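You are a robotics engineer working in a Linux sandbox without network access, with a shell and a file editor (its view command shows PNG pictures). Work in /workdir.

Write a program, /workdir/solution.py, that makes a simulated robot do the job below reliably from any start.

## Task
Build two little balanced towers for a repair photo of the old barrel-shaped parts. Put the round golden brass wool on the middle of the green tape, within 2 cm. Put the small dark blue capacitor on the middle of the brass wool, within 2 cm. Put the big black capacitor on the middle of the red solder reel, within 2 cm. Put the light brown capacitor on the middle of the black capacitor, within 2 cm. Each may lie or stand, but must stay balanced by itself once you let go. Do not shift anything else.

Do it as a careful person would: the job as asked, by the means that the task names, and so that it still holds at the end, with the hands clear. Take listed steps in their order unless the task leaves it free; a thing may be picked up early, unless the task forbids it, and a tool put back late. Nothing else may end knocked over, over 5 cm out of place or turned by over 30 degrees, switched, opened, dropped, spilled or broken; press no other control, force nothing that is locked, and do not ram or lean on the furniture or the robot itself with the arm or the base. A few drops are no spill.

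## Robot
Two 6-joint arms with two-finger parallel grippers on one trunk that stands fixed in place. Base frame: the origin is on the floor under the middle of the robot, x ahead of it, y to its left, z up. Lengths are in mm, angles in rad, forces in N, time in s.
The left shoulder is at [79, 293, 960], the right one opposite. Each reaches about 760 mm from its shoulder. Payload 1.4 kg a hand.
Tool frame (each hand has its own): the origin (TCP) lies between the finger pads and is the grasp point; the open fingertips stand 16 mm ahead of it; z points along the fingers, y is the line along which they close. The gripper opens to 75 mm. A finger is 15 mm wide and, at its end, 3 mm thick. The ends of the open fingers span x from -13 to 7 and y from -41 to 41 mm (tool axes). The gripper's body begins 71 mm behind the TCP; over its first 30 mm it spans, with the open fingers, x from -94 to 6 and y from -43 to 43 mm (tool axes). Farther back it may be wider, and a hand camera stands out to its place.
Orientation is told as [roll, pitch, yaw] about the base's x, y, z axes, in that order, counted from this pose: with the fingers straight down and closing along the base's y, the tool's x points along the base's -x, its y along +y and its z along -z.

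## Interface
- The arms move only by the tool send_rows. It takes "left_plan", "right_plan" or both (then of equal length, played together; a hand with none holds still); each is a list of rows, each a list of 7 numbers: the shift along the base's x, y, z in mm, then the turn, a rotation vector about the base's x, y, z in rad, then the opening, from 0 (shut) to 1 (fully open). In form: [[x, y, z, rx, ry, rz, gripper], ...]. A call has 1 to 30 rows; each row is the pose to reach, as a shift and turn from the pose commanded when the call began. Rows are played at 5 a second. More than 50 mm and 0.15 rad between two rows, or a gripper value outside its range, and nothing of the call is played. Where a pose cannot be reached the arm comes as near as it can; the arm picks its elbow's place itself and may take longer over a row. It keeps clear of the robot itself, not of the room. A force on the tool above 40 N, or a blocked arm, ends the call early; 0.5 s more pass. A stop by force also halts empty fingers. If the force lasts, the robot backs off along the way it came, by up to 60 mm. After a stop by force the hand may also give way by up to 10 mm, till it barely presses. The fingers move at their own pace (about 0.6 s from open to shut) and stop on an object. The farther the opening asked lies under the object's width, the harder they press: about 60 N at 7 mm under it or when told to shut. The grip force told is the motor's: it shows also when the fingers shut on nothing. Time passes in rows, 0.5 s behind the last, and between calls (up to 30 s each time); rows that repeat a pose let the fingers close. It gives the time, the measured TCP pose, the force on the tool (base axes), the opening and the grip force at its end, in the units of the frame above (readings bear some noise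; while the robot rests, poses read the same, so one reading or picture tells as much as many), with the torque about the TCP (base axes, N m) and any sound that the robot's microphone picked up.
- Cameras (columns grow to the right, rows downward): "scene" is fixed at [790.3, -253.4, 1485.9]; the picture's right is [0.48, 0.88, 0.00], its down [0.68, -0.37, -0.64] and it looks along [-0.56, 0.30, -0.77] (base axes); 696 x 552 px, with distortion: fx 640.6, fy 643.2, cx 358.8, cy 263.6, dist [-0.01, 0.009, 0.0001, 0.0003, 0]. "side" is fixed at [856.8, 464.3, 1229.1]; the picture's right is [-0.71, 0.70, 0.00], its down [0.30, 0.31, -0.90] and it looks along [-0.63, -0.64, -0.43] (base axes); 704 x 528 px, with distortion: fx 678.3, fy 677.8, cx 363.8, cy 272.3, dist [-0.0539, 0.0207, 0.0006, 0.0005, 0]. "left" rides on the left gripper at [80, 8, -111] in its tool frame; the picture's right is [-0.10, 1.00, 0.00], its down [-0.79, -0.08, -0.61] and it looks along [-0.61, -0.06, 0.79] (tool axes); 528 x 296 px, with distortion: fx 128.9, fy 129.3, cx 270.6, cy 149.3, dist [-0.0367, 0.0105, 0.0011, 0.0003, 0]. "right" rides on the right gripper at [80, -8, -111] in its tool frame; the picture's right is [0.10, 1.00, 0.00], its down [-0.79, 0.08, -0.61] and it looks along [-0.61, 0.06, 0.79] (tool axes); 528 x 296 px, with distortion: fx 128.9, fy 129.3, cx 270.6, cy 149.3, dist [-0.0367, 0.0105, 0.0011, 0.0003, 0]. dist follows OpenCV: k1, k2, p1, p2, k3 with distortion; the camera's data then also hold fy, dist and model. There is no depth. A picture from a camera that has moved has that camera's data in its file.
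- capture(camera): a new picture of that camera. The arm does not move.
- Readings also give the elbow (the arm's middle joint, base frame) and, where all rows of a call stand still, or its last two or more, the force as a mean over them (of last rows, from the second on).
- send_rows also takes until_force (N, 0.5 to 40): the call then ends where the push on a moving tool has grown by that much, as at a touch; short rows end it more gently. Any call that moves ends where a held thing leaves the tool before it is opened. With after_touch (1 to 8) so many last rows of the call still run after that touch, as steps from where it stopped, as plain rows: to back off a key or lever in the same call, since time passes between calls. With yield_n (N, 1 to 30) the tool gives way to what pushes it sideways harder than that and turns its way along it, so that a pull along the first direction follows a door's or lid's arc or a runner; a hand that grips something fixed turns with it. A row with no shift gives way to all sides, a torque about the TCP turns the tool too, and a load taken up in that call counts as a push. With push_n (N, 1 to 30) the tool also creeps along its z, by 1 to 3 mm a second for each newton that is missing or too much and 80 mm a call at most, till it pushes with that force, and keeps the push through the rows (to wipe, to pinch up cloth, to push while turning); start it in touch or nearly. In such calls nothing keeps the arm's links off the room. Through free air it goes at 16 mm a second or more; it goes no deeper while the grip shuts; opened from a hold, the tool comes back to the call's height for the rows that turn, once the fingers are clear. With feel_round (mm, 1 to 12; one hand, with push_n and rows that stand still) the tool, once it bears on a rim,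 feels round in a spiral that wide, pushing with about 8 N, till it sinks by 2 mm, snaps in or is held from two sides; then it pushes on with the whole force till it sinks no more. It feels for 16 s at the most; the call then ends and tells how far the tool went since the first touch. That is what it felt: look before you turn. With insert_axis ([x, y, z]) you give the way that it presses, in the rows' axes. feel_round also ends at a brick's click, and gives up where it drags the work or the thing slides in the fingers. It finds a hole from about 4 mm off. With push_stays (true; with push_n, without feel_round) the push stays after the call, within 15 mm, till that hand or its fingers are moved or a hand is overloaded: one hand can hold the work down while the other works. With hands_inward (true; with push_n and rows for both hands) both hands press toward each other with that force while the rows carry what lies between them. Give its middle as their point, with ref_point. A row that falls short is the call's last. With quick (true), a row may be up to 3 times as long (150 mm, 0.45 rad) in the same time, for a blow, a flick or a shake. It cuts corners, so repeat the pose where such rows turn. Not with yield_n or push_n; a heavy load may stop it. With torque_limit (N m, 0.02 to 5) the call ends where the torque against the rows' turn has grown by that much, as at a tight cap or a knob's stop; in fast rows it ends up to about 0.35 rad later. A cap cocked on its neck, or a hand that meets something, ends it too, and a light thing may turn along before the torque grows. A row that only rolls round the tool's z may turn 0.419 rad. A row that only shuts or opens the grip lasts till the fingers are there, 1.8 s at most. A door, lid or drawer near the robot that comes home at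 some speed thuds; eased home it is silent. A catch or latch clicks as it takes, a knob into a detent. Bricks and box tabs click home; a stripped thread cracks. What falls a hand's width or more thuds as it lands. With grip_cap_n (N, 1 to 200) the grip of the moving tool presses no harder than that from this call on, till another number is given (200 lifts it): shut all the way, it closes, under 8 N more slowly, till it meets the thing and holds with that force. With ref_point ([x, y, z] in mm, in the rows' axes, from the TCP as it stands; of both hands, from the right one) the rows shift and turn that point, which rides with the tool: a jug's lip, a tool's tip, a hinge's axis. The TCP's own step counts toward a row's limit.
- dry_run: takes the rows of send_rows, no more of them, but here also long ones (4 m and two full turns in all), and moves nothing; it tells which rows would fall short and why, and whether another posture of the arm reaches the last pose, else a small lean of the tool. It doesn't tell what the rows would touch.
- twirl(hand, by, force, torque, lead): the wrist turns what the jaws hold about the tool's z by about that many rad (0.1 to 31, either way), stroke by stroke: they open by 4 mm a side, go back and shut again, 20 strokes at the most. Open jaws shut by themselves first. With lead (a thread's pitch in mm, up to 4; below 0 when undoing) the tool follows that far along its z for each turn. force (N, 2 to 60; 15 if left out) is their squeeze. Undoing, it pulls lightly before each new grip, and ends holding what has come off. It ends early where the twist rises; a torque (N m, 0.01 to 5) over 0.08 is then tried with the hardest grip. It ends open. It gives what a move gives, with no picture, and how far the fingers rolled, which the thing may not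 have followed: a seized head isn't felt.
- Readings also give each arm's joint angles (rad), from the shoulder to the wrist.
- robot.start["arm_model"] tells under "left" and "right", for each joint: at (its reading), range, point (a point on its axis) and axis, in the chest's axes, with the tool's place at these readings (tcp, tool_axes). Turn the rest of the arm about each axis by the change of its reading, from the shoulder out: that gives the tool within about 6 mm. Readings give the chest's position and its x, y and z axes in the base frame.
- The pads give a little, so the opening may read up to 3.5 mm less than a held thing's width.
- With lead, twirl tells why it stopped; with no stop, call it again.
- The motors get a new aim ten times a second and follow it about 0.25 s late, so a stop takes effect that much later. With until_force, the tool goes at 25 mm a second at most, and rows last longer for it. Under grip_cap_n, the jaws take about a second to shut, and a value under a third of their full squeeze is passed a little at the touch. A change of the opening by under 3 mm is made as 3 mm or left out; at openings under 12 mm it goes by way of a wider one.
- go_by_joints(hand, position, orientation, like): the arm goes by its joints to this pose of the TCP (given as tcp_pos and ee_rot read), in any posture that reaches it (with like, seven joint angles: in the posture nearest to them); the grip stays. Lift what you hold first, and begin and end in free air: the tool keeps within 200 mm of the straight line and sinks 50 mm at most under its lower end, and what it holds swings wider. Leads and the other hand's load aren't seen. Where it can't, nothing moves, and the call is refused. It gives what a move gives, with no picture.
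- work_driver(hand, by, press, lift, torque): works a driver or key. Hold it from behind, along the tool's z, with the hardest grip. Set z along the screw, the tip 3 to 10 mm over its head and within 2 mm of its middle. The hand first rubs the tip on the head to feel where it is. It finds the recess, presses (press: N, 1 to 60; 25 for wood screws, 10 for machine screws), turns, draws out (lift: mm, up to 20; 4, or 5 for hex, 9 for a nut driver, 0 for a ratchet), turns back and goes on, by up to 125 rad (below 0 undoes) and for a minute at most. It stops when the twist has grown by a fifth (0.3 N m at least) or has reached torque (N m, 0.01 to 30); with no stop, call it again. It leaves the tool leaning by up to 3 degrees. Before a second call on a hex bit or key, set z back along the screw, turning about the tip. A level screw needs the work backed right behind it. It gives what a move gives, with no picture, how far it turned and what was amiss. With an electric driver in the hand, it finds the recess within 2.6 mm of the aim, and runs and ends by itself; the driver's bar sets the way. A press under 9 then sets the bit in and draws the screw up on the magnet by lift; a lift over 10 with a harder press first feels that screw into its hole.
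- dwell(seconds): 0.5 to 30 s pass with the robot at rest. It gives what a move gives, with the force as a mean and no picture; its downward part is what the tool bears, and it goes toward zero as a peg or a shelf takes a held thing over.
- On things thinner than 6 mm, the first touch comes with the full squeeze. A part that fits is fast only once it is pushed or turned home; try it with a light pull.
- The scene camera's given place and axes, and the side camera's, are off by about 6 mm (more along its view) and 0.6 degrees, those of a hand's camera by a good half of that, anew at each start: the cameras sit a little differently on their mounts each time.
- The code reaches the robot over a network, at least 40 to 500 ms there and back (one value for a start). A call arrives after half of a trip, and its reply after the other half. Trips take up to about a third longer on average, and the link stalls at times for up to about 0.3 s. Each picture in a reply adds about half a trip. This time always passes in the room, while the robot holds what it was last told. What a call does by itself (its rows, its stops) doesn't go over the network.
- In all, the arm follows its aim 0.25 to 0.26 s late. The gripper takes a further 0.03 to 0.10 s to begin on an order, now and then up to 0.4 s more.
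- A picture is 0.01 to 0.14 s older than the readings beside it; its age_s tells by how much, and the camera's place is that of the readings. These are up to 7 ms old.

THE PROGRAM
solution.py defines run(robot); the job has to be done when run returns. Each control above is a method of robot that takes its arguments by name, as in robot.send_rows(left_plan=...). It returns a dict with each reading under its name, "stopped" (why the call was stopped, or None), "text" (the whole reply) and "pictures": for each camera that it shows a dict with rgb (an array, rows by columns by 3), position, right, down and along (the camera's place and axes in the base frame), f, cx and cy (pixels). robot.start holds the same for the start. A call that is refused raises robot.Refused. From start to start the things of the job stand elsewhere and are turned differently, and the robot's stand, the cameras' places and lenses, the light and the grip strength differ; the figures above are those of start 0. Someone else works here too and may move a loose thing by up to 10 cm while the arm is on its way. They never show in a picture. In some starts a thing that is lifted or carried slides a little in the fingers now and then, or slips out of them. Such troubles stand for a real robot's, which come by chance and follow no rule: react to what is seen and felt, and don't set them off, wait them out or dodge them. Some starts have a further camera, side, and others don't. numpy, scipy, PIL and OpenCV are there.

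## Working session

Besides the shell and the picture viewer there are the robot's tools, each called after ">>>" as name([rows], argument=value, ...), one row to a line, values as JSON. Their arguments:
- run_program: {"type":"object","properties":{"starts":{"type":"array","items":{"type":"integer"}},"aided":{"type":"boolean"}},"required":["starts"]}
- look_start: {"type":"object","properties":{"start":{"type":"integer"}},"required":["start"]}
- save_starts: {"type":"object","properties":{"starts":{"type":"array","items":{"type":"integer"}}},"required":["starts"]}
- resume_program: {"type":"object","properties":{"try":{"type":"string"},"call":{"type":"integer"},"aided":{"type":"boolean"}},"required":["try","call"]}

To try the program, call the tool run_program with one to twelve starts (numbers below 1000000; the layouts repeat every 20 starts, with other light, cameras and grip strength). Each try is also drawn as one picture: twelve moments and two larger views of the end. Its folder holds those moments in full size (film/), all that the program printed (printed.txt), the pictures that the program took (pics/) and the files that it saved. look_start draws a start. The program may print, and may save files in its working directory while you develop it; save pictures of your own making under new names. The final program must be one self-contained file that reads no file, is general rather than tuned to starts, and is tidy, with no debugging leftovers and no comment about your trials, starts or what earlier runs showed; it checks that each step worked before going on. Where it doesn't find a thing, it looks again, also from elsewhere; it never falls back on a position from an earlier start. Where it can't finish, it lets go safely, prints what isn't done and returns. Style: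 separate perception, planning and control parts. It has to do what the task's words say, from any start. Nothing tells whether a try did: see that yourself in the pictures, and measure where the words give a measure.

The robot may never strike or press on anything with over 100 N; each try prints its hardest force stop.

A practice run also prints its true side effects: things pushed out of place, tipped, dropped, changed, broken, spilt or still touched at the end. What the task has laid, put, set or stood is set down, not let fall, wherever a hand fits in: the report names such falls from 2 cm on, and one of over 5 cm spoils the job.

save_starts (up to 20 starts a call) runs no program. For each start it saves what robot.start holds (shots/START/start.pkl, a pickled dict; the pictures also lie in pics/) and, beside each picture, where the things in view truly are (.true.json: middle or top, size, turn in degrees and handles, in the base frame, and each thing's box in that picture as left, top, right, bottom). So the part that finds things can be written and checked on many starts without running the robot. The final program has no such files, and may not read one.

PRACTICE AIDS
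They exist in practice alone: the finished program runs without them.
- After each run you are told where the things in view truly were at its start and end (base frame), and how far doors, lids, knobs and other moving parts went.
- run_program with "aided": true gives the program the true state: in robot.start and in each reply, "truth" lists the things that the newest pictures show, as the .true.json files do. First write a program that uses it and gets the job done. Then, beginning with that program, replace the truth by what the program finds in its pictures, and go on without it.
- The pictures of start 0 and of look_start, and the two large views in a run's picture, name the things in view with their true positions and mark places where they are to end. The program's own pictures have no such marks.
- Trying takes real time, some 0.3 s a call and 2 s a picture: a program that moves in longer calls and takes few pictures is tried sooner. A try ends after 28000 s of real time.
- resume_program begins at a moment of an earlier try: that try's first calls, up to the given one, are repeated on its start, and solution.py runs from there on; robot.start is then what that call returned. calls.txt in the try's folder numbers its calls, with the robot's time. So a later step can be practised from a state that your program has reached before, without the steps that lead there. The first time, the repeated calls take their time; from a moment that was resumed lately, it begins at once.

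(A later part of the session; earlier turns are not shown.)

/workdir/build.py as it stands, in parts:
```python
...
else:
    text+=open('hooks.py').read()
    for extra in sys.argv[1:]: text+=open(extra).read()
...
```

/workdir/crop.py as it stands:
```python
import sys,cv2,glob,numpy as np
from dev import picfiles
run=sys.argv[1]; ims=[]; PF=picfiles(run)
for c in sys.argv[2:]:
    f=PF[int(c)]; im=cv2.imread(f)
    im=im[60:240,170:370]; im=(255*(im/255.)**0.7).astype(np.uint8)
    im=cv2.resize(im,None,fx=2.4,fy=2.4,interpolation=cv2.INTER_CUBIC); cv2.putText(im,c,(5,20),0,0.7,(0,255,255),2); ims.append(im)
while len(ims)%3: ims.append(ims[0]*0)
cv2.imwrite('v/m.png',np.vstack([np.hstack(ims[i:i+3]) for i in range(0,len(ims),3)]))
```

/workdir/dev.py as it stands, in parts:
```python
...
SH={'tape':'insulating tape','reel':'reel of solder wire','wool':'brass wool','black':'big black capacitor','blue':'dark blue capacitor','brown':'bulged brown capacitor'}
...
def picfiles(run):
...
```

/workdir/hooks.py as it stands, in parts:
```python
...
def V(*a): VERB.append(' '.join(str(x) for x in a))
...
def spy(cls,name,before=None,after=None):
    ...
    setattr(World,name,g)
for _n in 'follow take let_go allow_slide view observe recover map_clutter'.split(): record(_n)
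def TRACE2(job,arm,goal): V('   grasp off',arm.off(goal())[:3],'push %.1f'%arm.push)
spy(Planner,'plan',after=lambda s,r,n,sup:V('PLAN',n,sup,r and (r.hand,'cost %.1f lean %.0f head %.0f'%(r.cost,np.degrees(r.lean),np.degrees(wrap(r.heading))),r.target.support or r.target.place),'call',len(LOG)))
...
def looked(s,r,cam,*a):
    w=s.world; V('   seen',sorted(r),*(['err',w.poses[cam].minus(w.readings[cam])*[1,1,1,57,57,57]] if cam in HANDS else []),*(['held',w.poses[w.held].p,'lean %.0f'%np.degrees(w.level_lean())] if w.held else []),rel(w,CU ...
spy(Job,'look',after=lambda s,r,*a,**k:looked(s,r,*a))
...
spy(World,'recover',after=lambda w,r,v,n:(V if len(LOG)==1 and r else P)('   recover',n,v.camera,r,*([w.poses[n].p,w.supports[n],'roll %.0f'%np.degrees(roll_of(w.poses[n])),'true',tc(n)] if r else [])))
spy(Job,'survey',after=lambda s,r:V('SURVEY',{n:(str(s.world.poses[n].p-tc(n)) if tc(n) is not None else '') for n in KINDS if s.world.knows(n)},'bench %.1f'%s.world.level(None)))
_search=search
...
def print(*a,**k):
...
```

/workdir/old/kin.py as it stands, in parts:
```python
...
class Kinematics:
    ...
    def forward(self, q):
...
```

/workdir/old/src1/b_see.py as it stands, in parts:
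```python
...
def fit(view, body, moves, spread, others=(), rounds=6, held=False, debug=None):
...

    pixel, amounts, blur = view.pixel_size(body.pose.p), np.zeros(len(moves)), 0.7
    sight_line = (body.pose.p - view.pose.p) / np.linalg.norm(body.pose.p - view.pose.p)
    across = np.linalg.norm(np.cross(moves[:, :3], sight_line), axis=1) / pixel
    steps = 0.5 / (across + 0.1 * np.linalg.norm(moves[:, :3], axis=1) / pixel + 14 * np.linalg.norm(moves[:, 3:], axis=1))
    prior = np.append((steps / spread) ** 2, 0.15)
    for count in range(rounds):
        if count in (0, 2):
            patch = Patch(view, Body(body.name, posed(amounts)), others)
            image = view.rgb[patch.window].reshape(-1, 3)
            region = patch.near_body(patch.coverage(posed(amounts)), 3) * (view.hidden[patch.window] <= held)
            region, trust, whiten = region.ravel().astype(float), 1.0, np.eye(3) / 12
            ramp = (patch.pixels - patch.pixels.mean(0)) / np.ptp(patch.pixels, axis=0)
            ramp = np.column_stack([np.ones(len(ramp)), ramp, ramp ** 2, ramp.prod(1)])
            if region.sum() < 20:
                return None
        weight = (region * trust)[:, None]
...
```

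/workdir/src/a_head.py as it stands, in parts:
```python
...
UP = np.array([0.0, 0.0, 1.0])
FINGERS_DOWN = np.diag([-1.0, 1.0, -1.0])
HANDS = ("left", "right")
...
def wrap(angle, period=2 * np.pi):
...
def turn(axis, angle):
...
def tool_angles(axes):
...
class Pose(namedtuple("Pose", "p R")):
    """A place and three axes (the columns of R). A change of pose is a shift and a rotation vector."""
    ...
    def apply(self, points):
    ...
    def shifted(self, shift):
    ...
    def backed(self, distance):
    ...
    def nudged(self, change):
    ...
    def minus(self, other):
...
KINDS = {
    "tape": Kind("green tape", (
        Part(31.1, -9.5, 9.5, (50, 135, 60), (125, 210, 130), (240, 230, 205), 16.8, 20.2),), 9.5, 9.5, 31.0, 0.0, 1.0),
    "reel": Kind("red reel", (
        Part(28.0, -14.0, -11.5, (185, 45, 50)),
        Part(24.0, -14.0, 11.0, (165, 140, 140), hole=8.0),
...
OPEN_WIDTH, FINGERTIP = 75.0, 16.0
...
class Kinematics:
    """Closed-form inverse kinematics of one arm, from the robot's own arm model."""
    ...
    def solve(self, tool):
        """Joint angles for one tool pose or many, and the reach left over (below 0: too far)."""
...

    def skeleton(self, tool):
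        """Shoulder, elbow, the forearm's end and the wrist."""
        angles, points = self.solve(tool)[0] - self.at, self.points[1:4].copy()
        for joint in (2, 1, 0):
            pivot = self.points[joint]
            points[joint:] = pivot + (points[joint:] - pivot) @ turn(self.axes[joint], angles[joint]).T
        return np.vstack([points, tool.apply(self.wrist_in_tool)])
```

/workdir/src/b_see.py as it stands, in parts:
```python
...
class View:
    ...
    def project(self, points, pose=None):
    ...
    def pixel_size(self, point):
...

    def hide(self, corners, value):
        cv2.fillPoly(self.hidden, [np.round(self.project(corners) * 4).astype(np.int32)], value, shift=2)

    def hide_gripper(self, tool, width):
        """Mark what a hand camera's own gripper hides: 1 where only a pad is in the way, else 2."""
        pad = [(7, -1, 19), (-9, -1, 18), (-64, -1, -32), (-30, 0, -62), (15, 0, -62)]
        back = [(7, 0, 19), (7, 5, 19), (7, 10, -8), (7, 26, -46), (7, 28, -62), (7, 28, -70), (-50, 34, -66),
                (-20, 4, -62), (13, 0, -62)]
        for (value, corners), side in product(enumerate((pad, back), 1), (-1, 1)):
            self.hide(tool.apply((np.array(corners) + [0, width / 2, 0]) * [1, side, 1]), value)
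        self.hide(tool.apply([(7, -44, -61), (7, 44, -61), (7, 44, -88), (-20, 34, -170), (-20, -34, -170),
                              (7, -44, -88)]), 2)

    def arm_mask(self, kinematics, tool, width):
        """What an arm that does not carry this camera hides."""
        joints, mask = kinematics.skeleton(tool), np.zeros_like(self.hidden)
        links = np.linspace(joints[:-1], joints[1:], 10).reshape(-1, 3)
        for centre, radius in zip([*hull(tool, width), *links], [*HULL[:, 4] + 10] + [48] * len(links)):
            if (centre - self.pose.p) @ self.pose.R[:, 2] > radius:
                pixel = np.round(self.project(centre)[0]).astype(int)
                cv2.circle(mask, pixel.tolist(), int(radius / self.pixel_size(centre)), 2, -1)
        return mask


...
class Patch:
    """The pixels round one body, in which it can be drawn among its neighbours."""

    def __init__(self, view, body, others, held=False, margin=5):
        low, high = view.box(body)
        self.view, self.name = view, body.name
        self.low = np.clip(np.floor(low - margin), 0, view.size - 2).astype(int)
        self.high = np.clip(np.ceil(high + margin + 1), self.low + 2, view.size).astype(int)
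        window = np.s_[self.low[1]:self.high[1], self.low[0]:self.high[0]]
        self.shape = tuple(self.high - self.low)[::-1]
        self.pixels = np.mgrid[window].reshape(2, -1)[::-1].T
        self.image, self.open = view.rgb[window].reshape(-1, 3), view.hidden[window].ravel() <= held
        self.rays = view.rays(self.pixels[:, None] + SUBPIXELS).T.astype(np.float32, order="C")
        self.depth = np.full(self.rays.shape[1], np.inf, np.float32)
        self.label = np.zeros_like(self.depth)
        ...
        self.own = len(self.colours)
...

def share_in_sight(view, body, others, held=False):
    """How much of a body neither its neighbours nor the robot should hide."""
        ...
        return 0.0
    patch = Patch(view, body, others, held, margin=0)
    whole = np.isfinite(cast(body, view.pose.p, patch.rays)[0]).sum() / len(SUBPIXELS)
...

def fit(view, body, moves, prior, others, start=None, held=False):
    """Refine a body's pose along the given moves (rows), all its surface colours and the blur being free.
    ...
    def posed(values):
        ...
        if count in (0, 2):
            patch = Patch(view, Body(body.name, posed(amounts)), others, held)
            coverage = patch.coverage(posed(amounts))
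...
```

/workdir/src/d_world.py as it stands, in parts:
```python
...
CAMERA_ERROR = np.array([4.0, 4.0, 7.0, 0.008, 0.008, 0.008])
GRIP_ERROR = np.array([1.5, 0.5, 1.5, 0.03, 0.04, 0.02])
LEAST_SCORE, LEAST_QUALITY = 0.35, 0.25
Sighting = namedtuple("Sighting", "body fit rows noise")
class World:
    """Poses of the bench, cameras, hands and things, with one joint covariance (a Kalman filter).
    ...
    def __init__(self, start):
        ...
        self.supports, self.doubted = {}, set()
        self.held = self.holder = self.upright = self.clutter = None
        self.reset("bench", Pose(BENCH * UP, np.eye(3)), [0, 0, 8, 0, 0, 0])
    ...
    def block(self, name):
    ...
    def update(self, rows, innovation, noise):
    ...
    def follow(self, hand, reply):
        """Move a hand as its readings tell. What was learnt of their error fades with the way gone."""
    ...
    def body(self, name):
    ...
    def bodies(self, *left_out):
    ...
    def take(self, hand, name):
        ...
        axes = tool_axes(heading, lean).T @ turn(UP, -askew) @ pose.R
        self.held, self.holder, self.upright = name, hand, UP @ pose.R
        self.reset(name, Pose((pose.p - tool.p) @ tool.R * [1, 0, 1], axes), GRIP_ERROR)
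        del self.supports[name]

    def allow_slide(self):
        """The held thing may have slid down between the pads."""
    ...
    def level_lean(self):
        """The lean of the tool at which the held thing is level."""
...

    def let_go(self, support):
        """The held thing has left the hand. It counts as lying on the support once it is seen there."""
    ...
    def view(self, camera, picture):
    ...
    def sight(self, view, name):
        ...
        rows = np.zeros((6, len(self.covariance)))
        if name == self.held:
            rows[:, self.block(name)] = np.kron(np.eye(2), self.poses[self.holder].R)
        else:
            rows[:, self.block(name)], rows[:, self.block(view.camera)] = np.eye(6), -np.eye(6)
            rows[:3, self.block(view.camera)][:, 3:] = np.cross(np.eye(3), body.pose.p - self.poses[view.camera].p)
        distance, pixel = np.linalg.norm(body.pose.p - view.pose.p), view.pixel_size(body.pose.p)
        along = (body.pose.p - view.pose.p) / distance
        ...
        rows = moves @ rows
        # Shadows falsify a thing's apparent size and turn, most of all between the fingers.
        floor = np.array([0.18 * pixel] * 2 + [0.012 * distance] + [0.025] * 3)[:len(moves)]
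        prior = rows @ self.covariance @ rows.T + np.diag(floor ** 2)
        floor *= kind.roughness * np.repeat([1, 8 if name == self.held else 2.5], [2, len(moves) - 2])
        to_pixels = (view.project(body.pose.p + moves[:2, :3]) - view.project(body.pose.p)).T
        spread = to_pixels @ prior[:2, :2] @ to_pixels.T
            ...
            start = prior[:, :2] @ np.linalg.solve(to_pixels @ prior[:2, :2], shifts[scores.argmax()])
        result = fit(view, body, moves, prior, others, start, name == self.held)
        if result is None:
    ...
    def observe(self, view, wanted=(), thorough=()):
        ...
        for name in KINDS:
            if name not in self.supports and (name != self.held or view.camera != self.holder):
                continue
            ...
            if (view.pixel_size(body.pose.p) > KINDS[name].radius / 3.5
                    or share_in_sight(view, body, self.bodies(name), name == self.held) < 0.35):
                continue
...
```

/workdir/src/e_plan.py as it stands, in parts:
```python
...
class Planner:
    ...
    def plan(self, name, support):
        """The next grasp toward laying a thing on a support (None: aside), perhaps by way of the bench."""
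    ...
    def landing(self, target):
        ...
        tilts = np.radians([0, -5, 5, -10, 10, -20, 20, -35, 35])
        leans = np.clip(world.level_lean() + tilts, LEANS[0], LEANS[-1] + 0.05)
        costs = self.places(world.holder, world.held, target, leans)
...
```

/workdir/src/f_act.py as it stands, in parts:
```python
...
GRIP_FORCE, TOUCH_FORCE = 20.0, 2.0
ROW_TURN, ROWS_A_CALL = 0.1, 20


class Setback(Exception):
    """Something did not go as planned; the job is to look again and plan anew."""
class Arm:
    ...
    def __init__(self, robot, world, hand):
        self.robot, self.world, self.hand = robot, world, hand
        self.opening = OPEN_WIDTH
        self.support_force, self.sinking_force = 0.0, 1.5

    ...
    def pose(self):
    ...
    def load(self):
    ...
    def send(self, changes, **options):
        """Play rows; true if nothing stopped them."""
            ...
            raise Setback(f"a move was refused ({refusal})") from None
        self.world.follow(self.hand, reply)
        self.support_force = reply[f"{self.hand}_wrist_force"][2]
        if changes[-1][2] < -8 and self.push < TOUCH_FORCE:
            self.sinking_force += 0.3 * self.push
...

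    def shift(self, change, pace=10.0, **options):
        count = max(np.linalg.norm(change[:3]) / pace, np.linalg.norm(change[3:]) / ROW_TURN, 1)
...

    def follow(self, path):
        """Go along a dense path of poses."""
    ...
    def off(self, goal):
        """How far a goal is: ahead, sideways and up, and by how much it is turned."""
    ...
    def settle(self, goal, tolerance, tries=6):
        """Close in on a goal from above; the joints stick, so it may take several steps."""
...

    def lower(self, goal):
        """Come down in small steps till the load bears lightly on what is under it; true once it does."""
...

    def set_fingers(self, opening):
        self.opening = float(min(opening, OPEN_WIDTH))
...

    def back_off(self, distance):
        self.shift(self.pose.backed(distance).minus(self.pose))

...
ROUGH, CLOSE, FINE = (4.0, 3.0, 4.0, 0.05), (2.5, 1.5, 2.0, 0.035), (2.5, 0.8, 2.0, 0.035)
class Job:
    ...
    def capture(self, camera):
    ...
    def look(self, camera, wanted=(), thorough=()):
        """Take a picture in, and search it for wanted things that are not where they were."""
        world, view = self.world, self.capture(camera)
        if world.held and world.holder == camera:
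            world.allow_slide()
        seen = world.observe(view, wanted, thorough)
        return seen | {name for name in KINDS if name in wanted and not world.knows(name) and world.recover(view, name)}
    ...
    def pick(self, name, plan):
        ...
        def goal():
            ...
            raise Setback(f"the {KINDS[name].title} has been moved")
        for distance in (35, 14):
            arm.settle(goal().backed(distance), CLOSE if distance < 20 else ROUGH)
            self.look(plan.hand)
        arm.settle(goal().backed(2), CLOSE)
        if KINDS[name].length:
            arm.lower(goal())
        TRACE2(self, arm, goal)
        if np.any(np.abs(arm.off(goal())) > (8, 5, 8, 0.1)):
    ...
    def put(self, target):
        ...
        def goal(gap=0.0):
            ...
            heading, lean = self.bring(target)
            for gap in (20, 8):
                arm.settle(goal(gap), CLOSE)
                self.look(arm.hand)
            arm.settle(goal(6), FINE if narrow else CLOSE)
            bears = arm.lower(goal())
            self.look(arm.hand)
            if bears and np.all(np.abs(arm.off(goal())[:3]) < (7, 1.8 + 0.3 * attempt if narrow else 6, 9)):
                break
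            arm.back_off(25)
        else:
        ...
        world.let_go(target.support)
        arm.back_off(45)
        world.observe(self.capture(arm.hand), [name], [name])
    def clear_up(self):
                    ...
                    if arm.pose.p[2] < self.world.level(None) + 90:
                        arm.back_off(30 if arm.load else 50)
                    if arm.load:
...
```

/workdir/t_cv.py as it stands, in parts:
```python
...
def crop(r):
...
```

```bash
cd /workdir && python3 crop.py runs/012_start2 130 140 143 145 148 152; awk '/PLAN black reel/{f=1} f{print} /Setback/{if(f) exit}' runs/012_start0/verb.txt | grep -v "^      \(tape\|wool\|blue\)" | cut -c1-200
```

```text
PLAN black reel ('left', 'cost 1.2 lean 25 head 25', 'reel') call 82
#82 l 13 [  90.7 -382.8 -155.9] [ 11. -20. -10.] -> [362.7  62.8 855. ] F [0.4, 2.6, 0.3] w 40.0 
#83 capture left
      reel  sc 0.74 sur  1.4 nz 11.3 [-0.3  0.4 -0.2] [-0.4 -4.7] sd [0.1 0.1 1.1]
      brown sc 0.87 sur  1.1 nz  3.3 [-1.2  0.5  1.9] [ -0.2   0.1 -12.5] sd [0.3 0.3 3.4]
      black sc 0.94 sur  1.2 nz  3.8 [-0.2  1.7  4. ] [ 0.5  0.3 -0.9] sd [0.1 0.2 3.2]
      black sc 0.94 sur  0.3 nz  3.8 [-0.3  1.8  4.2] [ 0.4  0.2 -1.3] sd [0.1 0.3 3.6]
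      black sc 0.90 sur  5.0 nz  7.9 [-6.1  5.3 20.7] [ 3.3 -3.4  7.5] sd [ 0.4  0.9 11. ]
      black sc 0.72 sur 15.0 nz  6.4 [ 3.3  4.  36.7] [ -5.2  -6.  -14.5] sd [0.2 0.3 4. ]
      black sc 0.86 sur  0.3 nz  3.9 [-0.4  1.7  3.7] [ 0.5 -0.3  1.7] sd [0.2 0.3 3.4]
   seen ['black', 'blue', 'brown', 'reel', 'tape', 'wool'] err [-1.4 -1.1 -0.4  0.4 -0.4 -0.5] 
#84 l 3 [ 16.4   4.5 -24.6] [ 0.  0. -0.] -> [378.9  65.3 830.5] F [-3.6, 2.7, 0.4] w 40.0 
#85 capture left
      reel  sc 0.68 sur  1.4 nz 15.0 [ 0.2 -0.1 -0.3] [ 0.3 -4.1] sd [0.1 0.1 1. ]
      brown sc 0.82 sur  1.6 nz  3.7 [  0.2   0.3 -10.5] [5.8 1.8 2.6] sd [0.3 0.3 4.1]
      black sc 0.93 sur  0.5 nz  3.8 [ 0.3 -0.1 -3.5] [ 0.6  1.7 -0.9] sd [0.1 0.2 2.3]
   seen ['black', 'blue', 'brown', 'reel', 'tape', 'wool'] err [-2.2 -2.1  0.   0.3 -0.3 -0.7] 
#86 l 3 [  8.9   7.  -19.8] [ 0.  0. -0.] -> [392.3  69.5 814. ] F [-0.9, 0.1, 1.8] w 40.0 
#87 l 1 [-4.6  2.8 -3.3] [ 0.9  1.1 -0.4] -> [389.1  71.7 810.4] F [-2.0, 0.6, 1.2] w 40.0 
#88 capture left
      reel  sc 0.61 sur  1.3 nz 17.8 [ 0.1 -0.3  0.1] [-0.1 -3.5] sd [0.1 0.1 1. ]
      brown sc 0.72 sur  2.6 nz  4.9 [ 0.9 -0.7 -8.9] [-2.6 -1.5 -6. ] sd [0.2 0.3 3.1]
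      black sc 0.93 sur  0.8 nz  5.0 [ 0.4 -0.3 -3. ] [1.  1.3 0.4] sd [0.1 0.2 1.9]
   seen ['black', 'blue', 'brown', 'reel', 'tape', 'wool'] err [-1.5 -2.4  0.5  0.5 -0.2 -0.6] 
#89 l 2 [  2.4   3.1 -11.1] [ 0.  0. -0.] -> [389.7  75.8 799.3] F [-0.1, -0.7, 1.7] w 40.0 
#90 l 1 [ 0.7 -1.6  0. ] [-0. -0. -0.] -> [389.1  76.  797.9] F [-1.9, 1.7, 2.2] w 40.0 
#91 l 1 [ 2.4 -1.3  0. ] [-0. -0. -0.] -> [389.4  75.9 798. ] F [-4.4, 3.0, 1.8] w 40.0 
#92 l 1 [ 2.1 -1.2  0. ] [-0. -0. -0.] -> [389.5  75.8 798.2] F [-5.8, 2.9, 2.3] w 40.0 
#93 l 1 [ 2.  -1.1  0. ] [-0. -0.  0.] -> [389.7  75.8 798.4] F [-4.3, 2.6, 3.1] w 40.0 
#94 l 1 [ 0.7 -1.6  0. ] [-1.2 -1.3  0.1] -> [396.3  69.9 798.1] F [0.6, -2.5, 1.9] w 40.0 
#95 l 3 [-0.  0. -2.] [0. 0. 0.] -> [396.2  69.9 797.9] F [1.5, -2.7, 3.2] w 40.0 
#96 l 3 [-0.  0. -2.] [0. 0. 0.] -> [396.2  69.9 797.8] F [1.6, -2.4, 4.8] w 40.2 
   grasp off [-1.3  6.4 -0.3] push 3.5
Setback: the fingers do not get round the big black capacitor.
```

View /workdir/v/m.png

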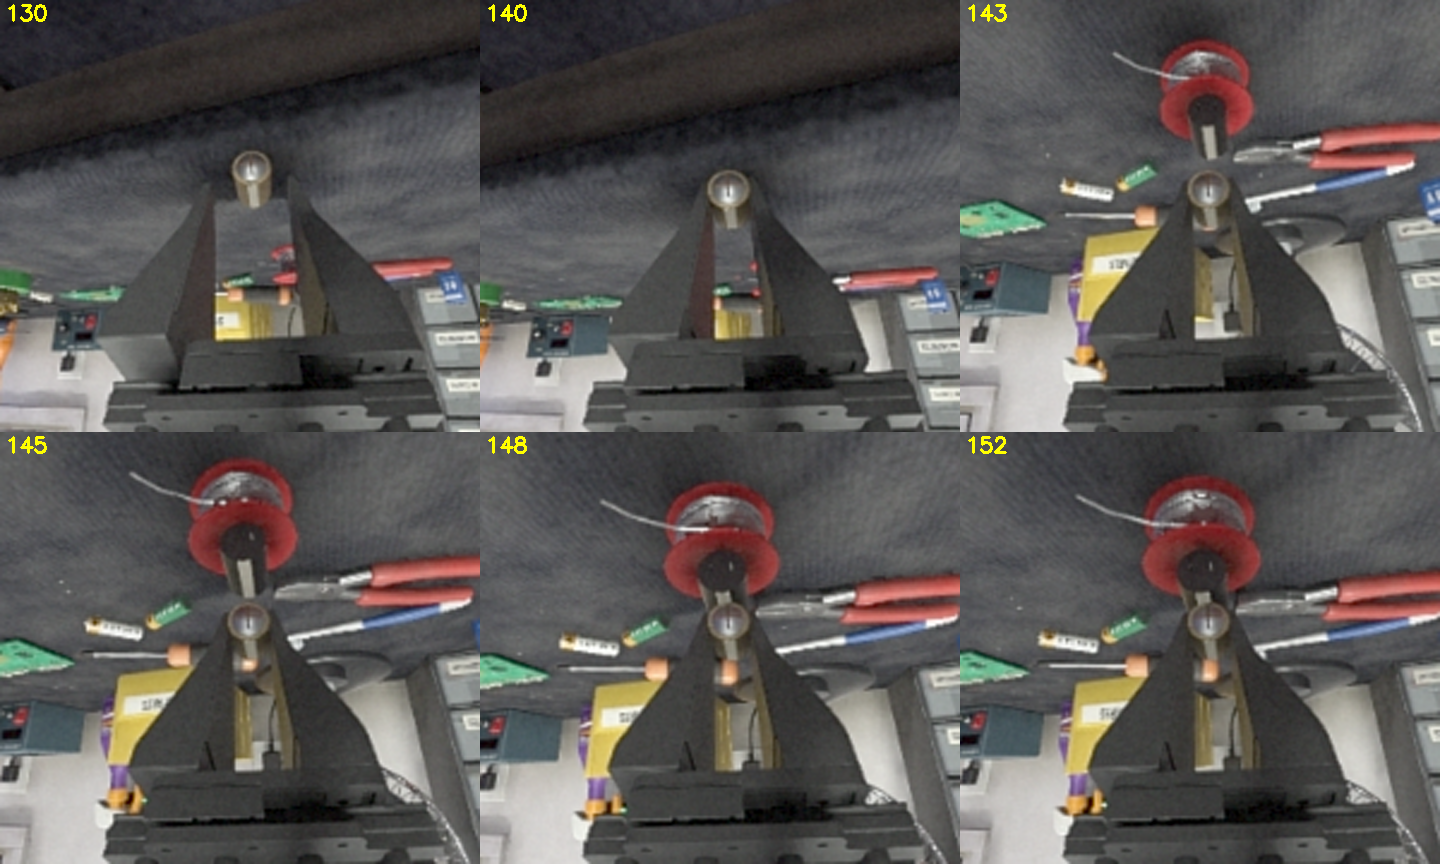

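```bash
cd /workdir && cat > t_lag.py <<'E'
import sys,glob,pickle; sys.path.insert(0,'src')
from a_head import *
np.set_printoptions(precision=1,suppress=True,linewidth=200)
ALL=[]
for d in sorted(glob.glob('runs/01[12]_*')):
    L,EV=pickle.load(open(d+'/log.pkl','rb')); st=L[0][2]
    for h in HANDS:
        K=Kinematics(st['arm_model'][h],np.array(st['chest position']))
        rd=lambda r:Pose(np.array(r[h+'_tcp_pos'],float),Rot.from_euler('xyz',r[h+'_ee_rot']).as_matrix()@FINGERS_DOWN)
        c=rd(st); q0=K.solve(c)[0]; c0=q0; rows=[]
        for i,(k,kw,r) in enumerate(L):
            if k!='send_rows' or h+'_plan' not in kw: continue
            ch=np.array(kw[h+'_plan'][-1][:6]); prev=c.nudged(np.array(kw[h+'_plan'][-2][:6])) if len(kw[h+'_plan'])>1 else c
            c=c.nudged(ch); q=K.solve(rd(r))[0]; cq=K.solve(c)[0]
            rows.append(np.r_[i,wrap(cq-c0),wrap(q-q0),wrap(cq-q),wrap(cq-K.solve(prev)[0]),r[h+'_wrist_force'][2]]); q0,c0=q,cq
        a=np.array(rows); dc,dq,lag,last=[a[:,1+6*j:7+6*j]*1000 for j in range(4)]
        out=[]
        for j in range(6):
            p=(dq[:,j]>25)&(last[:,j]>3); m=(dq[:,j]<-25)&(last[:,j]<-3)
            out.append('%5.1f/%5.1f(%.1f)'%((np.median(lag[p,j])+np.median(lag[m,j]))/2,(np.median(lag[p,j])-np.median(lag[m,j]))/2,np.std(np.r_[lag[p,j]-np.median(lag[p,j]),lag[m,j]-np.median(lag[m,j])])) if p.any() and m.any() else '        -       ')
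        print(d[5:],h[0],*out); ALL.append((d,h,a))
pickle.dump(ALL,open('v/lag.pkl','wb'))
E
python3 t_lag.py 2>&1 | grep -v Warn
```

```text
011_start1 l  -0.6/  3.1(2.5)  -0.7/ 12.5(5.2)  -1.5/  7.7(5.1)  -1.0/  6.4(4.5)  -1.2/  3.7(2.5)  -2.2/  2.4(3.7)
011_start1 r  -2.9/  5.1(2.2)  -0.4/ 13.1(2.7)  -2.2/  8.2(3.8)  -1.5/  5.5(2.3)         -          0.9/  1.0(2.6)
011_start2 l   0.4/  4.6(0.9)  -0.1/ 12.6(3.5)  -2.0/  8.1(5.6)   1.6/  5.0(6.3)   1.2/  6.3(1.9)   3.4/  3.2(2.5)
011_start2 r  -0.1/  2.1(2.1)  -1.7/ 10.8(2.0)   1.8/  7.8(1.5)  -3.0/  6.7(3.2)   2.2/  5.1(2.0)   1.1/  2.6(2.6)
011_start3 l   1.1/  2.2(1.0)  -0.6/ 12.3(3.2)  -2.1/  9.7(5.9)  -1.1/  5.3(4.4)  -0.8/  7.6(3.7)   0.8/  6.1(1.7)
011_start3 r   0.7/  2.8(1.0)   0.4/ 11.9(2.4)  -2.7/  7.8(3.0)   0.6/  5.7(2.6)         -         -3.2/  4.4(3.7)
012_start0 l  -0.9/  4.3(2.0)  -1.3/ 11.8(4.4)  -0.2/  9.6(5.1)  -1.7/  4.7(5.2)  -0.6/  7.2(3.8)  -0.2/  5.4(2.9)
012_start0 r  -0.7/  1.9(3.6)  -1.7/  9.8(4.1)  -3.6/  8.1(4.9)  -1.5/  7.4(2.5)         -          0.4/  6.3(0.8)
012_start2 l  -1.9/  3.0(1.8)  -0.7/ 12.8(6.9)  -1.2/  8.9(6.7)   0.7/  5.3(9.0)   1.7/  5.3(3.5)   0.1/  4.8(1.9)
012_start2 r  -0.5/  2.8(1.8)   0.0/ 12.3(3.2)  -0.3/  4.9(5.7)  -4.3/  4.7(3.8)   0.0/  3.2(3.7)   1.8/  1.5(1.5)
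012_start4 l   1.4/  4.2(1.9)  -1.6/ 13.6(4.1)  -1.8/  8.1(6.2)   1.3/  6.5(5.3)   2.2/  2.6(0.7)   1.0/  6.2(2.9)
012_start4 r  -1.5/  3.9(3.1)  -0.6/ 12.4(3.6)  -2.9/  8.3(5.5)  -0.0/  7.2(5.5)   1.7/  4.2(0.8)   2.8/  6.9(2.2)
012_start5 l   1.1/  1.8(3.1)   0.3/ 10.9(5.2)   0.0/  2.0(9.8)   2.0/  5.0(5.5)   0.7/  5.5(2.0)  -1.0/  6.3(2.9)
012_start5 r   0.2/  5.9(0.8)  -2.5/ 10.1(2.0)  -1.5/  8.1(8.7)  -1.3/  9.1(4.4)         -         -1.3/  4.7(3.0)
012_start6 l  -2.6/  2.8(3.2)  -0.1/ 12.8(3.3)   0.7/  9.2(4.7)  -4.3/  6.6(2.8)         -          0.0/  3.8(4.5)
012_start6 r  -0.7/  4.1(2.0)  -1.9/ 15.2(4.1)  -2.5/  5.8(7.5)  -0.0/  6.8(6.2)   1.5/  4.6(3.7)   1.0/  7.0(2.6)
012_start7 l  -1.4/  2.8(2.7)   0.4/ 11.7(6.3)  -3.2/  7.8(10.4)   2.8/  6.5(6.1)   0.8/  6.5(1.0)   1.3/  5.6(2.3)
012_start7 r  -1.0/  3.1(4.3)  -1.6/ 13.2(4.5)   0.5/  8.9(6.2)  -0.8/  5.7(4.5)   1.0/  7.7(1.2)  -0.0/  8.5(3.8)
012_start8 l   0.4/  3.2(1.3)  -0.2/ 13.1(2.8)  -1.2/  8.4(4.2)  -0.2/  5.6(4.0)   1.0/  6.6(2.4)   0.6/  5.6(2.4)
012_start8 r   0.6/  3.0(1.9)  -0.3/ 10.2(2.7)  -3.4/  6.5(4.2)   1.9/  7.2(2.9)   2.2/  6.3(1.6)   1.6/  4.0(3.8)
012_start9 l  -0.7/  6.3(3.0)  -2.2/ 12.9(5.7)  -1.0/ 11.5(6.7)  -1.3/  6.1(5.0)   1.1/  6.4(2.1)  -1.6/  5.9(3.3)
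012_start9 r  -0.8/  1.7(2.8)  -0.5/ 12.2(2.7)  -1.6/  9.0(4.0)   0.8/  3.2(2.8)         -         -1.6/  4.0(2.3)
```

```bash
cd /workdir && cat > t_slide.py <<'E'
import sys,glob,pickle; sys.path.insert(0,'src')
from a_head import *
from dev import SH
np.set_printoptions(precision=1,suppress=True,linewidth=200)
for d in sorted(glob.glob(sys.argv[1])):
    L,EV=pickle.load(open(d+'/log.pkl','rb')); cur=None; out=[]
    for e in EV:
        if e[0]=='take': cur=(e[1][0],e[1][1],e[2])
        if e[0]=='let_go':
            h,n,i0=cur; pts=[]
            for i in range(i0,e[2]):
                k,kw,r=L[i]
                if k=='send_rows':
                    t=[t for t in r.get('truth') or [] if t['name']==SH[n]]
                    if t:
                        R=Rot.from_euler('xyz',r[h+'_ee_rot']).as_matrix()@FINGERS_DOWN
                        pts.append(np.r_[i,(np.array(t[0]['centre'])-r[h+'_tcp_pos'])@R,t[0]['tilt'],r[h+'_gripper_width']])
            p=np.array(pts)
            if len(p)<2: continue
            j=np.abs(np.diff(p[:,1:4],axis=0)); k=np.linalg.norm(j,axis=1).argmax()
            out.append('%s %.0f@%d t%.0f'%(n,np.linalg.norm(j[k]),p[k+1,0],np.ptp(p[:,4])))
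    print(d[5:],' | '.join(out))
E
python3 t_slide.py 'runs/01[12]_*'
```

```text
011_start1 wool 3@26 t1 | blue 3@66 t1 | black 4@104 t6 | brown 5@142 t4
011_start2 black 5@147 t2 | brown 2@186 t2
011_start3 wool 2@29 t2 | blue 9@65 t2 | black 8@106 t2 | brown 11@147 t4
012_start0 wool 2@17 t2 | blue 3@57 t2 | black 3@116 t2 | brown 3@150 t5
012_start2 wool 3@24 t1 | blue 8@68 t3 | black 6@105 t2 | brown 2@142 t4 | black 5@260 t3 | brown 3@297 t3
012_start4 wool 1@29 t2 | blue 3@54 t2 | black 3@86 t3 | brown 3@120 t0
012_start5 wool 2@17 t2 | blue 5@51 t2 | black 5@80 t2 | brown 2@114 t2
012_start6 wool 3@18 t3 | blue 5@58 t6 | black 3@93 t2 | brown 5@132 t1
012_start7 wool 5@20 t2 | blue 11@64 t6 | black 5@105 t3 | brown 4@151 t3
012_start8 wool 5@22 t2 | blue 4@64 t2 | blue 14@106 t3 | black 8@143 t3 | brown 7@180 t2
012_start9 wool 5@21 t1 | blue 6@67 t2 | black 2@107 t1 | brown 5@143 t2
```

```bash
cd /workdir && cat > rp.py <<'E'
import sys,glob,pickle,json; sys.path.insert(0,'src')
from dev import SH,picfiles
import d_world
from d_world import *
np.set_printoptions(precision=1,suppress=True,linewidth=200)
def tc(T,n):
    t=T.get(SH[n])
    if not t: return None
    c=np.array(t['centre'],float); y=np.radians(t['yaw']); o={'reel':(-10.5,-7.5),'black':(2,0),'blue':(1.7,0)}.get(n,(0,0))
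    return c+turn(UP,y)@[*o,{'tape':.5,'wool':-2.3}.get(n,0)]
class Run:
    def __init__(s,d):
        s.d=d; s.L,s.EV=pickle.load(open(d+'/log.pkl','rb')); s.PF=picfiles(d); s.T=[]; T={}
        for k,kw,r in s.L:
            T=dict(T); T.update({t['name']:t for t in r.get('truth') or []}); s.T.append(T)
    def pic(s,i,cam):
        f=s.PF[i] if i else f'{s.d}/pics/000_{cam}.png'
        return dict(s.L[i][2]['pictures'][cam],rgb=cv2.imread(f)[...,::-1].copy())
    def play(s,before=None,after=None):
        w=None; v=None
        for e in s.EV:
            name,a,i,m=e
            if w is None: w=World(s.L[0][2])
            if before and before(s,w,v,e): continue
            r=None
            if name=='follow':
                if i: w.follow(a[0],s.L[i][2])
            elif name=='view': w.mounts={h:Pose(*p) for h,p in m.items()}; v=w.view(a[0],s.pic(i,a[0]))
            elif name in('observe','recover','map_clutter'): r=getattr(w,name)(v,*a[1:])
            elif hasattr(w,name): getattr(w,name)(*a)
            if after: after(s,w,v,e,r)
E
cat > t_hold.py <<'E'
from rp import *
ims=[]
for d in sorted(glob.glob(sys.argv[1])):
    R=Run(d); cur=None
    for name,a,i,m in R.EV:
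        if name=='take': cur=a; row=[]
        if name=='view' and cur and a[0]==cur[0] and len(row)<3:
            im=R.pic(i,a[0])['rgb'][105:175,245:297]; row.append((255*(im/255.)**0.6).astype(np.uint8))
        if name=='let_go':
            if cur[1]!='wool' and len(row)==3: ims.append(cv2.resize(np.hstack([row[0],row[2],row[0][:,:3]*0]),None,fx=2.2,fy=2.2,interpolation=cv2.INTER_CUBIC))
            cur=None
while len(ims)%6: ims.append(ims[0]*0)
cv2.imwrite('v/m.png',np.vstack([np.hstack(ims[i:i+6]) for i in range(0,len(ims),6)])[...,::-1])
E
python3 t_hold.py 'runs/01[12]_*'
```

```text
(no output)
```

View /workdir/v/m.png

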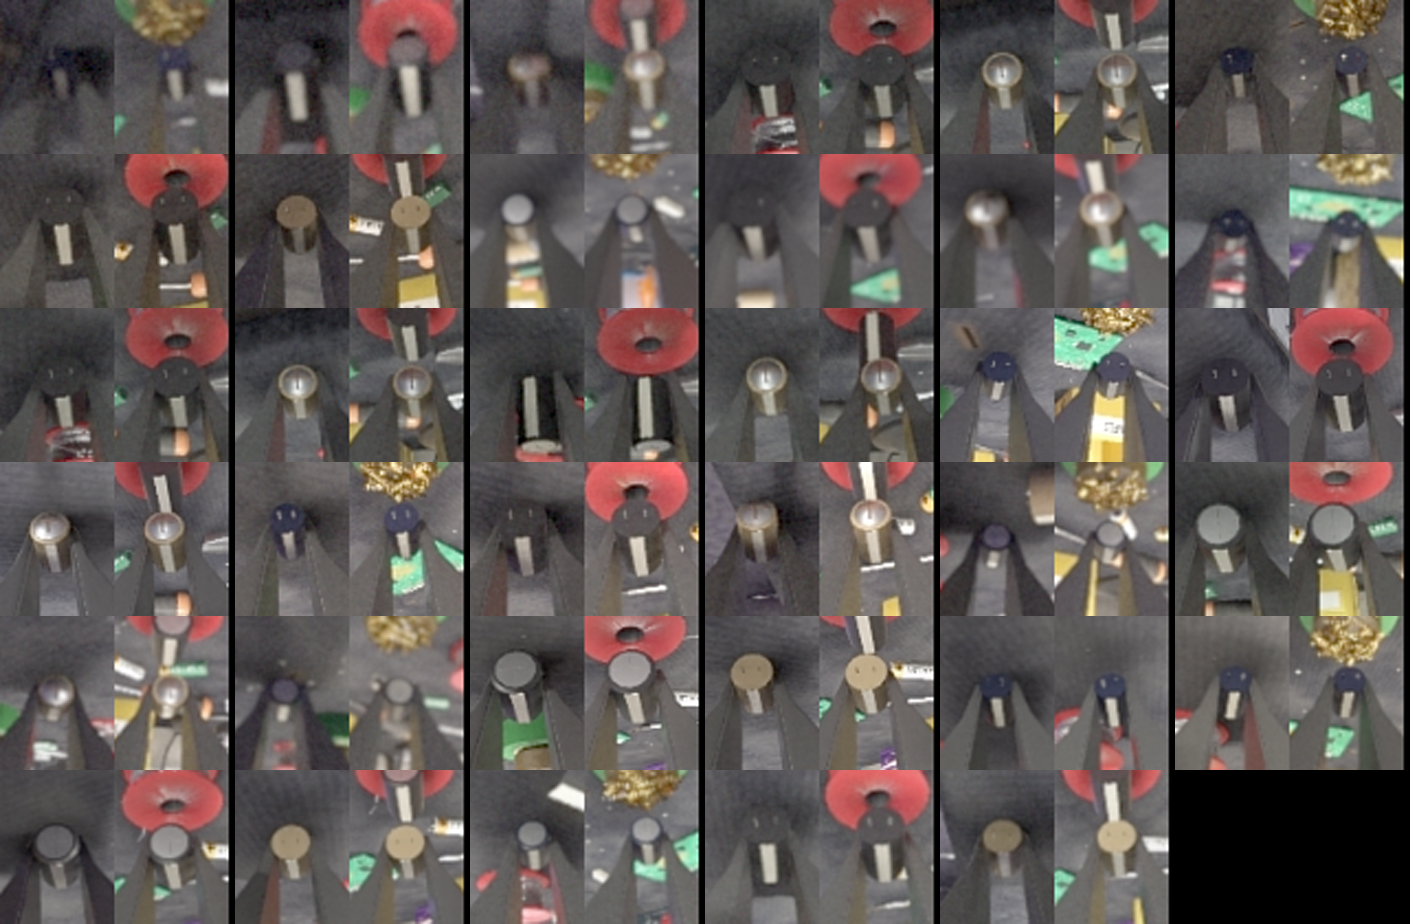

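```bash
cd /workdir && cat > t_rel.py <<'E'
from rp import *
import os
exec(os.environ.get('PATCH',''))
res={}
def before(s,w,v,e):
    if e[0]=='let_go' and e[1][0] and tc(s.T[e[2]],w.held) is not None:
        n,sup=w.held,e[1][0]; T=s.T[e[2]-1]; R=turn(UP,tool_angles(w.poses[w.holder].R)[0])
        est=(w.body(n).pose.p-w.poses[sup].p)@R; tr=(tc(T,n)-tc(T,sup))@R
        if np.abs(tr[:2]).max()<15: res.setdefault(n,[]).append(est-tr)
    if e[0]=='recover' and e[2]>0 and s.d.endswith('012_start2') and e[2]>150: raise StopIteration
    if e[2]>152 and s.d.endswith('012_start2'): raise StopIteration
for d in sum([sorted(glob.glob(p)) for p in sys.argv[1:]],[]):
    try: Run(d).play(before)
    except StopIteration: pass
for n,a in res.items():
    a=np.array(a); print(n,len(a),'mean',a.mean(0).round(2).tolist(),'sd',a.std(0).round(2).tolist(),'y',a[:,1])
E
export OMP_NUM_THREADS=1
(python3 t_rel.py 'runs/01[12]_*' > o1.txt 2>&1 &
PATCH='
_s=World.sight
World.sight=lambda w,v,n:None if n==w.held else _s(w,v,n)
' python3 t_rel.py 'runs/01[12]_*' > o2.txt 2>&1; wait); cat o1.txt; echo; cat o2.txt
```

```text
wool 10 mean [0.12, -0.0, -2.33] sd [1.18, 0.42, 1.75] y [ 0.2 -0.8 -0.4  0.3  0.6  0.  -0.1 -0.1  0.5 -0.3]
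blue 10 mean [-0.24, 0.22, -1.44] sd [2.33, 0.59, 1.71] y [ 0.   0.1 -0.3  0.5  0.2  0.9  1.4 -0.2 -0.8  0.3]
black 11 mean [-0.28, -0.63, -0.51] sd [2.93, 0.88, 1.26] y [ 0.2 -2.7 -0.7 -0.7 -1.1 -0.9 -0.2  0.  -1.  -0.8  1. ]
brown 10 mean [0.29, -0.18, -1.6] sd [3.32, 0.56, 3.53] y [ 0.8 -0.1  0.4 -0.9  0.  -0.9 -0.3  0.  -0.9  0. ]

wool 10 mean [-0.16, 0.3, -1.9] sd [1.34, 0.37, 2.11] y [ 0.2 -0.4  0.2  0.7  0.8  0.   0.1  0.3  0.9  0.2]
blue 10 mean [-0.44, 0.27, -0.69] sd [2.45, 0.67, 2.17] y [-0.7 -0.4 -0.3  1.2  0.7  0.7  1.4  0.2 -0.1 -0.1]
black 11 mean [-0.36, -1.05, -0.15] sd [3.02, 0.96, 1.07] y [ 0.2 -3.3 -1.1 -1.3 -1.8 -1.2 -0.4 -0.7 -1.2 -1.1  0.5]
brown 10 mean [0.43, -0.28, -0.23] sd [3.49, 0.42, 1.81] y [ 0.1 -0.4  0.4 -0.9 -0.  -1.  -0.1 -0.  -0.6 -0.2]
```

```bash
cd /workdir
python3 - <<'E'
s=open('src/b_see.py').read()
a=s.index("    def hide(self"); b=s.index("    def arm_mask")
s=s[:a]+'''    def hide_gripper(self, tool, width):
        """Mark what a hand camera's own gripper hides."""
        pad = [(7, -1, 19), (-9, -1, 18), (-64, -1, -32), (-30, 0, -62), (15, 0, -62)]
        back = [(7, 0, 19), (7, 5, 19), (7, 10, -8), (7, 26, -46), (7, 28, -62), (7, 28, -70), (-50, 34, -66),
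                (-20, 4, -62), (13, 0, -62)]
        faces = [(np.array(face) + [0, width / 2, 0]) * [1, side, 1] for face in (pad, back) for side in (-1, 1)]
        faces.append([(7, -44, -61), (7, 44, -61), (7, 44, -88), (-20, 34, -170), (-20, -34, -170), (7, -44, -88)])
        for face in faces:
            cv2.fillPoly(self.hidden, [np.round(self.project(tool.apply(face)) * 4).astype(np.int32)], 1, shift=2)

'''+s[b:]
s=s.replace("int(radius / self.pixel_size(centre)), 2, -1)","int(radius / self.pixel_size(centre)), 1, -1)")
s=s.replace("others, held=False, margin=5","others, margin=5").replace("view.hidden[window].ravel() <= held","view.hidden[window].ravel() == 0")
s=s.replace("def share_in_sight(view, body, others, held=False):","def share_in_sight(view, body, others):").replace("Patch(view, body, others, held, margin=0)","Patch(view, body, others, margin=0)")
s=s.replace("others, start=None, held=False):","others, start=None):").replace("posed(amounts)), others, held)","posed(amounts)), others)")
assert 'held' not in s
open('src/b_see.py','w').write(s)

s=open('src/d_world.py').read()
s=s.replace("GRIP_ERROR = np.array([1.5, 0.5, 1.5, 0.03, 0.04, 0.02])\n","")
s=s.replace("self.held = self.holder = self.upright = self.clutter = None","self.held = self.holder = self.held_lean = self.clutter = None")
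s=s.replace("self.held, self.holder, self.upright = name, hand, UP @ pose.R","self.held, self.holder, self.held_lean = name, hand, lean")
s=s.replace("axes), GRIP_ERROR)","axes), np.zeros(6))")
a=s.index("    def allow_slide"); b=s.index("    def let_go")
s=s[:a]+s[b:]
s=s.replace('''        if name == self.held:
            rows[:, self.block(name)] = np.kron(np.eye(2), self.poses[self.holder].R)
        else:
            rows[:, self.block(name)], rows[:, self.block(view.camera)] = np.eye(6), -np.eye(6)
            rows[:3, self.block(view.camera)][:, 3:] = np.cross(np.eye(3), body.pose.p - self.poses[view.camera].p)
''','''        rows[:, self.block(name)], rows[:, self.block(view.camera)] = np.eye(6), -np.eye(6)
        rows[:3, self.block(view.camera)][:, 3:] = np.cross(np.eye(3), body.pose.p - self.poses[view.camera].p)
''')
s=s.replace("        # Shadows falsify a thing's apparent size and turn, most of all between the fingers.\n","")
s=s.replace("        floor *= kind.roughness * np.repeat([1, 8 if name == self.held else 2.5], [2, len(moves) - 2])\n","        # Shadows falsify a thing's apparent size and turn more than its place.\n        floor *= kind.roughness * np.repeat([1, 2.5], [2, len(moves) - 2])\n")
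s=s.replace("others, start, name == self.held)","others, start)")
s=s.replace("            if name not in self.supports and (name != self.held or view.camera != self.holder):","            if name not in self.supports:")
s=s.replace("self.bodies(name), name == self.held) < 0.35","self.bodies(name)) < 0.35")
open('src/d_world.py','w').write(s)

s=open('src/e_plan.py').read()
s=s.replace("world.level_lean()","world.held_lean")
open('src/e_plan.py','w').write(s)

s=open('src/a_head.py').read()
s=s.replace('''    def skeleton(self, tool):''','''    def slopes(self, tool):
        """How far each joint (rows) turns for a small shift or turn of the tool."""
        steps = np.repeat([0.1, 0.001], 3)
        moved = np.array([self.solve(tool.nudged(step))[0] for step in np.diag(steps)])
        return wrap(moved - self.solve(tool)[0]).T / steps

    def skeleton(self, tool):''')
open('src/a_head.py','w').write(s)

s=open('src/f_act.py').read()
s=s.replace("ROW_TURN, ROWS_A_CALL = 0.1, 20\n","ROW_TURN, ROWS_A_CALL = 0.1, 20\n# How far friction lets each joint trail its command.\nSLACK = np.array([0.0035, 0.012, 0.0085, 0.006, 0.006, 0.005])\n")
s=s.replace("        self.opening = OPEN_WIDTH\n","        self.opening, self.commanded = OPEN_WIDTH, world.readings[hand]\n")
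s=s.replace('''        self.world.follow(self.hand, reply)
''','''        self.world.follow(self.hand, reply)
        self.commanded = self.world.readings[self.hand] if reply["stopped"] else self.commanded.nudged(changes[-1])
''')
a=s.index("    def shift(self"); b=s.index("    def follow(self, path)")
s=s[:a]+'''    def take_up(self, change):
        """What to add to a change of pose so that each joint's slack is taken up the way it is to turn."""
        reading = self.world.readings[self.hand]
        slopes = self.world.kinematics[self.hand].slopes(reading)
        way, lag = np.clip(slopes @ change / 0.003, -1, 1), slopes @ self.commanded.minus(reading)
        extra = np.linalg.lstsq(slopes, way * np.clip(SLACK - np.sign(way) * lag, 0, 3 * SLACK), rcond=1e-6)[0]
        return extra / max(1.0, np.linalg.norm(extra[:3]) / 25, np.linalg.norm(extra[3:]) / ROW_TURN)

    def shift(self, change, rest=0):
        """A short straight move; rows of rest after it give a steadier force reading."""
        count = min(int(max(np.linalg.norm(change[:3]) / 10, np.linalg.norm(change[3:]) / ROW_TURN)) + 1, ROWS_A_CALL)
        self.send(self.take_up(change) + np.outer(np.minimum(np.arange(count + rest + 1) / count, 1), change))

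    def rise(self, height):
        self.shift(np.append(height * UP, np.zeros(3)))

'''+s[b:]
a=s.index("    def lower(self"); b=s.index("    def set_fingers")
s=s[:a]+'''    def lower(self, goal, beyond=6.0):
        """Come down in small steps till something bears the tool lightly (true) or it is that far beyond a goal."""
        for _ in range(16):
            _, sideways, up, _ = self.off(goal)
            if self.push > (TOUCH_FORCE if up > -4 else 1.5 * TOUCH_FORCE):
                return True
            if up > beyond:
                break
            across = goal.R[:, 1] * sideways * (abs(sideways) > 0.6 and up < -2.5)
            self.shift(np.append(across + min(-2.0, 0.35 * up) * UP, np.zeros(3)), rest=2)
        return False

'''+s[b:]
a=s.index("\n    def back_off"); b=s.index("\n\n# ====",a)
s=s[:a]+s[b:]
s=s.replace('''        if world.held and world.holder == camera:
            world.allow_slide()
''','')
s=s.replace('''        for distance in (35, 14):
            arm.settle(goal().backed(distance), CLOSE if distance < 20 else ROUGH)
            self.look(plan.hand)
        arm.settle(goal().backed(2), CLOSE)
        if KINDS[name].length:
            arm.lower(goal())
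''','''        for distance in (38, 20):
            arm.settle(goal().backed(distance), ROUGH if distance > 30 else CLOSE)
            self.look(plan.hand)
        arm.settle(goal().shifted(9 * UP), CLOSE)
        arm.lower(goal(), 6 if KINDS[name].length else -1.5)
''')
s=s.replace('''        self.look(plan.hand)
        arm.back_off(42)
''','''        TRACE3(self, arm)
        arm.rise(30)
''')
s=s.replace("for gap in (20, 8):","for gap in (20, 11):").replace("arm.settle(goal(6), FINE if narrow else CLOSE)","arm.settle(goal(10), FINE if narrow else CLOSE)")
s=s.replace("(7, 1.8 + 0.3 * attempt if narrow else 6, 9)","(8, 2.0 + 0.3 * attempt if narrow else 7, 12)")
s=s.replace("arm.back_off(25)","arm.rise(25)").replace("arm.back_off(45)","arm.rise(38)").replace("arm.back_off(30 if arm.load else 50)","arm.rise(30 if arm.load else 45)")
open('src/f_act.py','w').write(s)

s=open('hooks.py').read()
s=s.replace("'follow take let_go allow_slide view","'follow take let_go view").replace(",'lean %.0f'%np.degrees(w.level_lean())","")
s=s.replace("def TRACE2(","def TRACE3(job,arm): job.capture(arm.hand)\ndef TRACE2(")
s=s.replace("spy(Job,'survey'","""def _sh(s,r,change,**k):
    d=s.world.readings[s.hand].minus(s._b); V('      asked',change[:3],'miss',(d-change)[:3]@turn(UP,tool_angles(s.pose.R)[0]),'deg',np.degrees(d-change)[3:],'push %.1f'%s.push)
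spy(Arm,'shift',before=lambda s,*a,**k:setattr(s,'_b',s.world.readings[s.hand]),after=_sh)
spy(Job,'survey'""")
open('hooks.py','w').write(s)
E
grep -n "back_off\|level_lean" src/*.py; python3 build.py
```

```text
1507 lines
```

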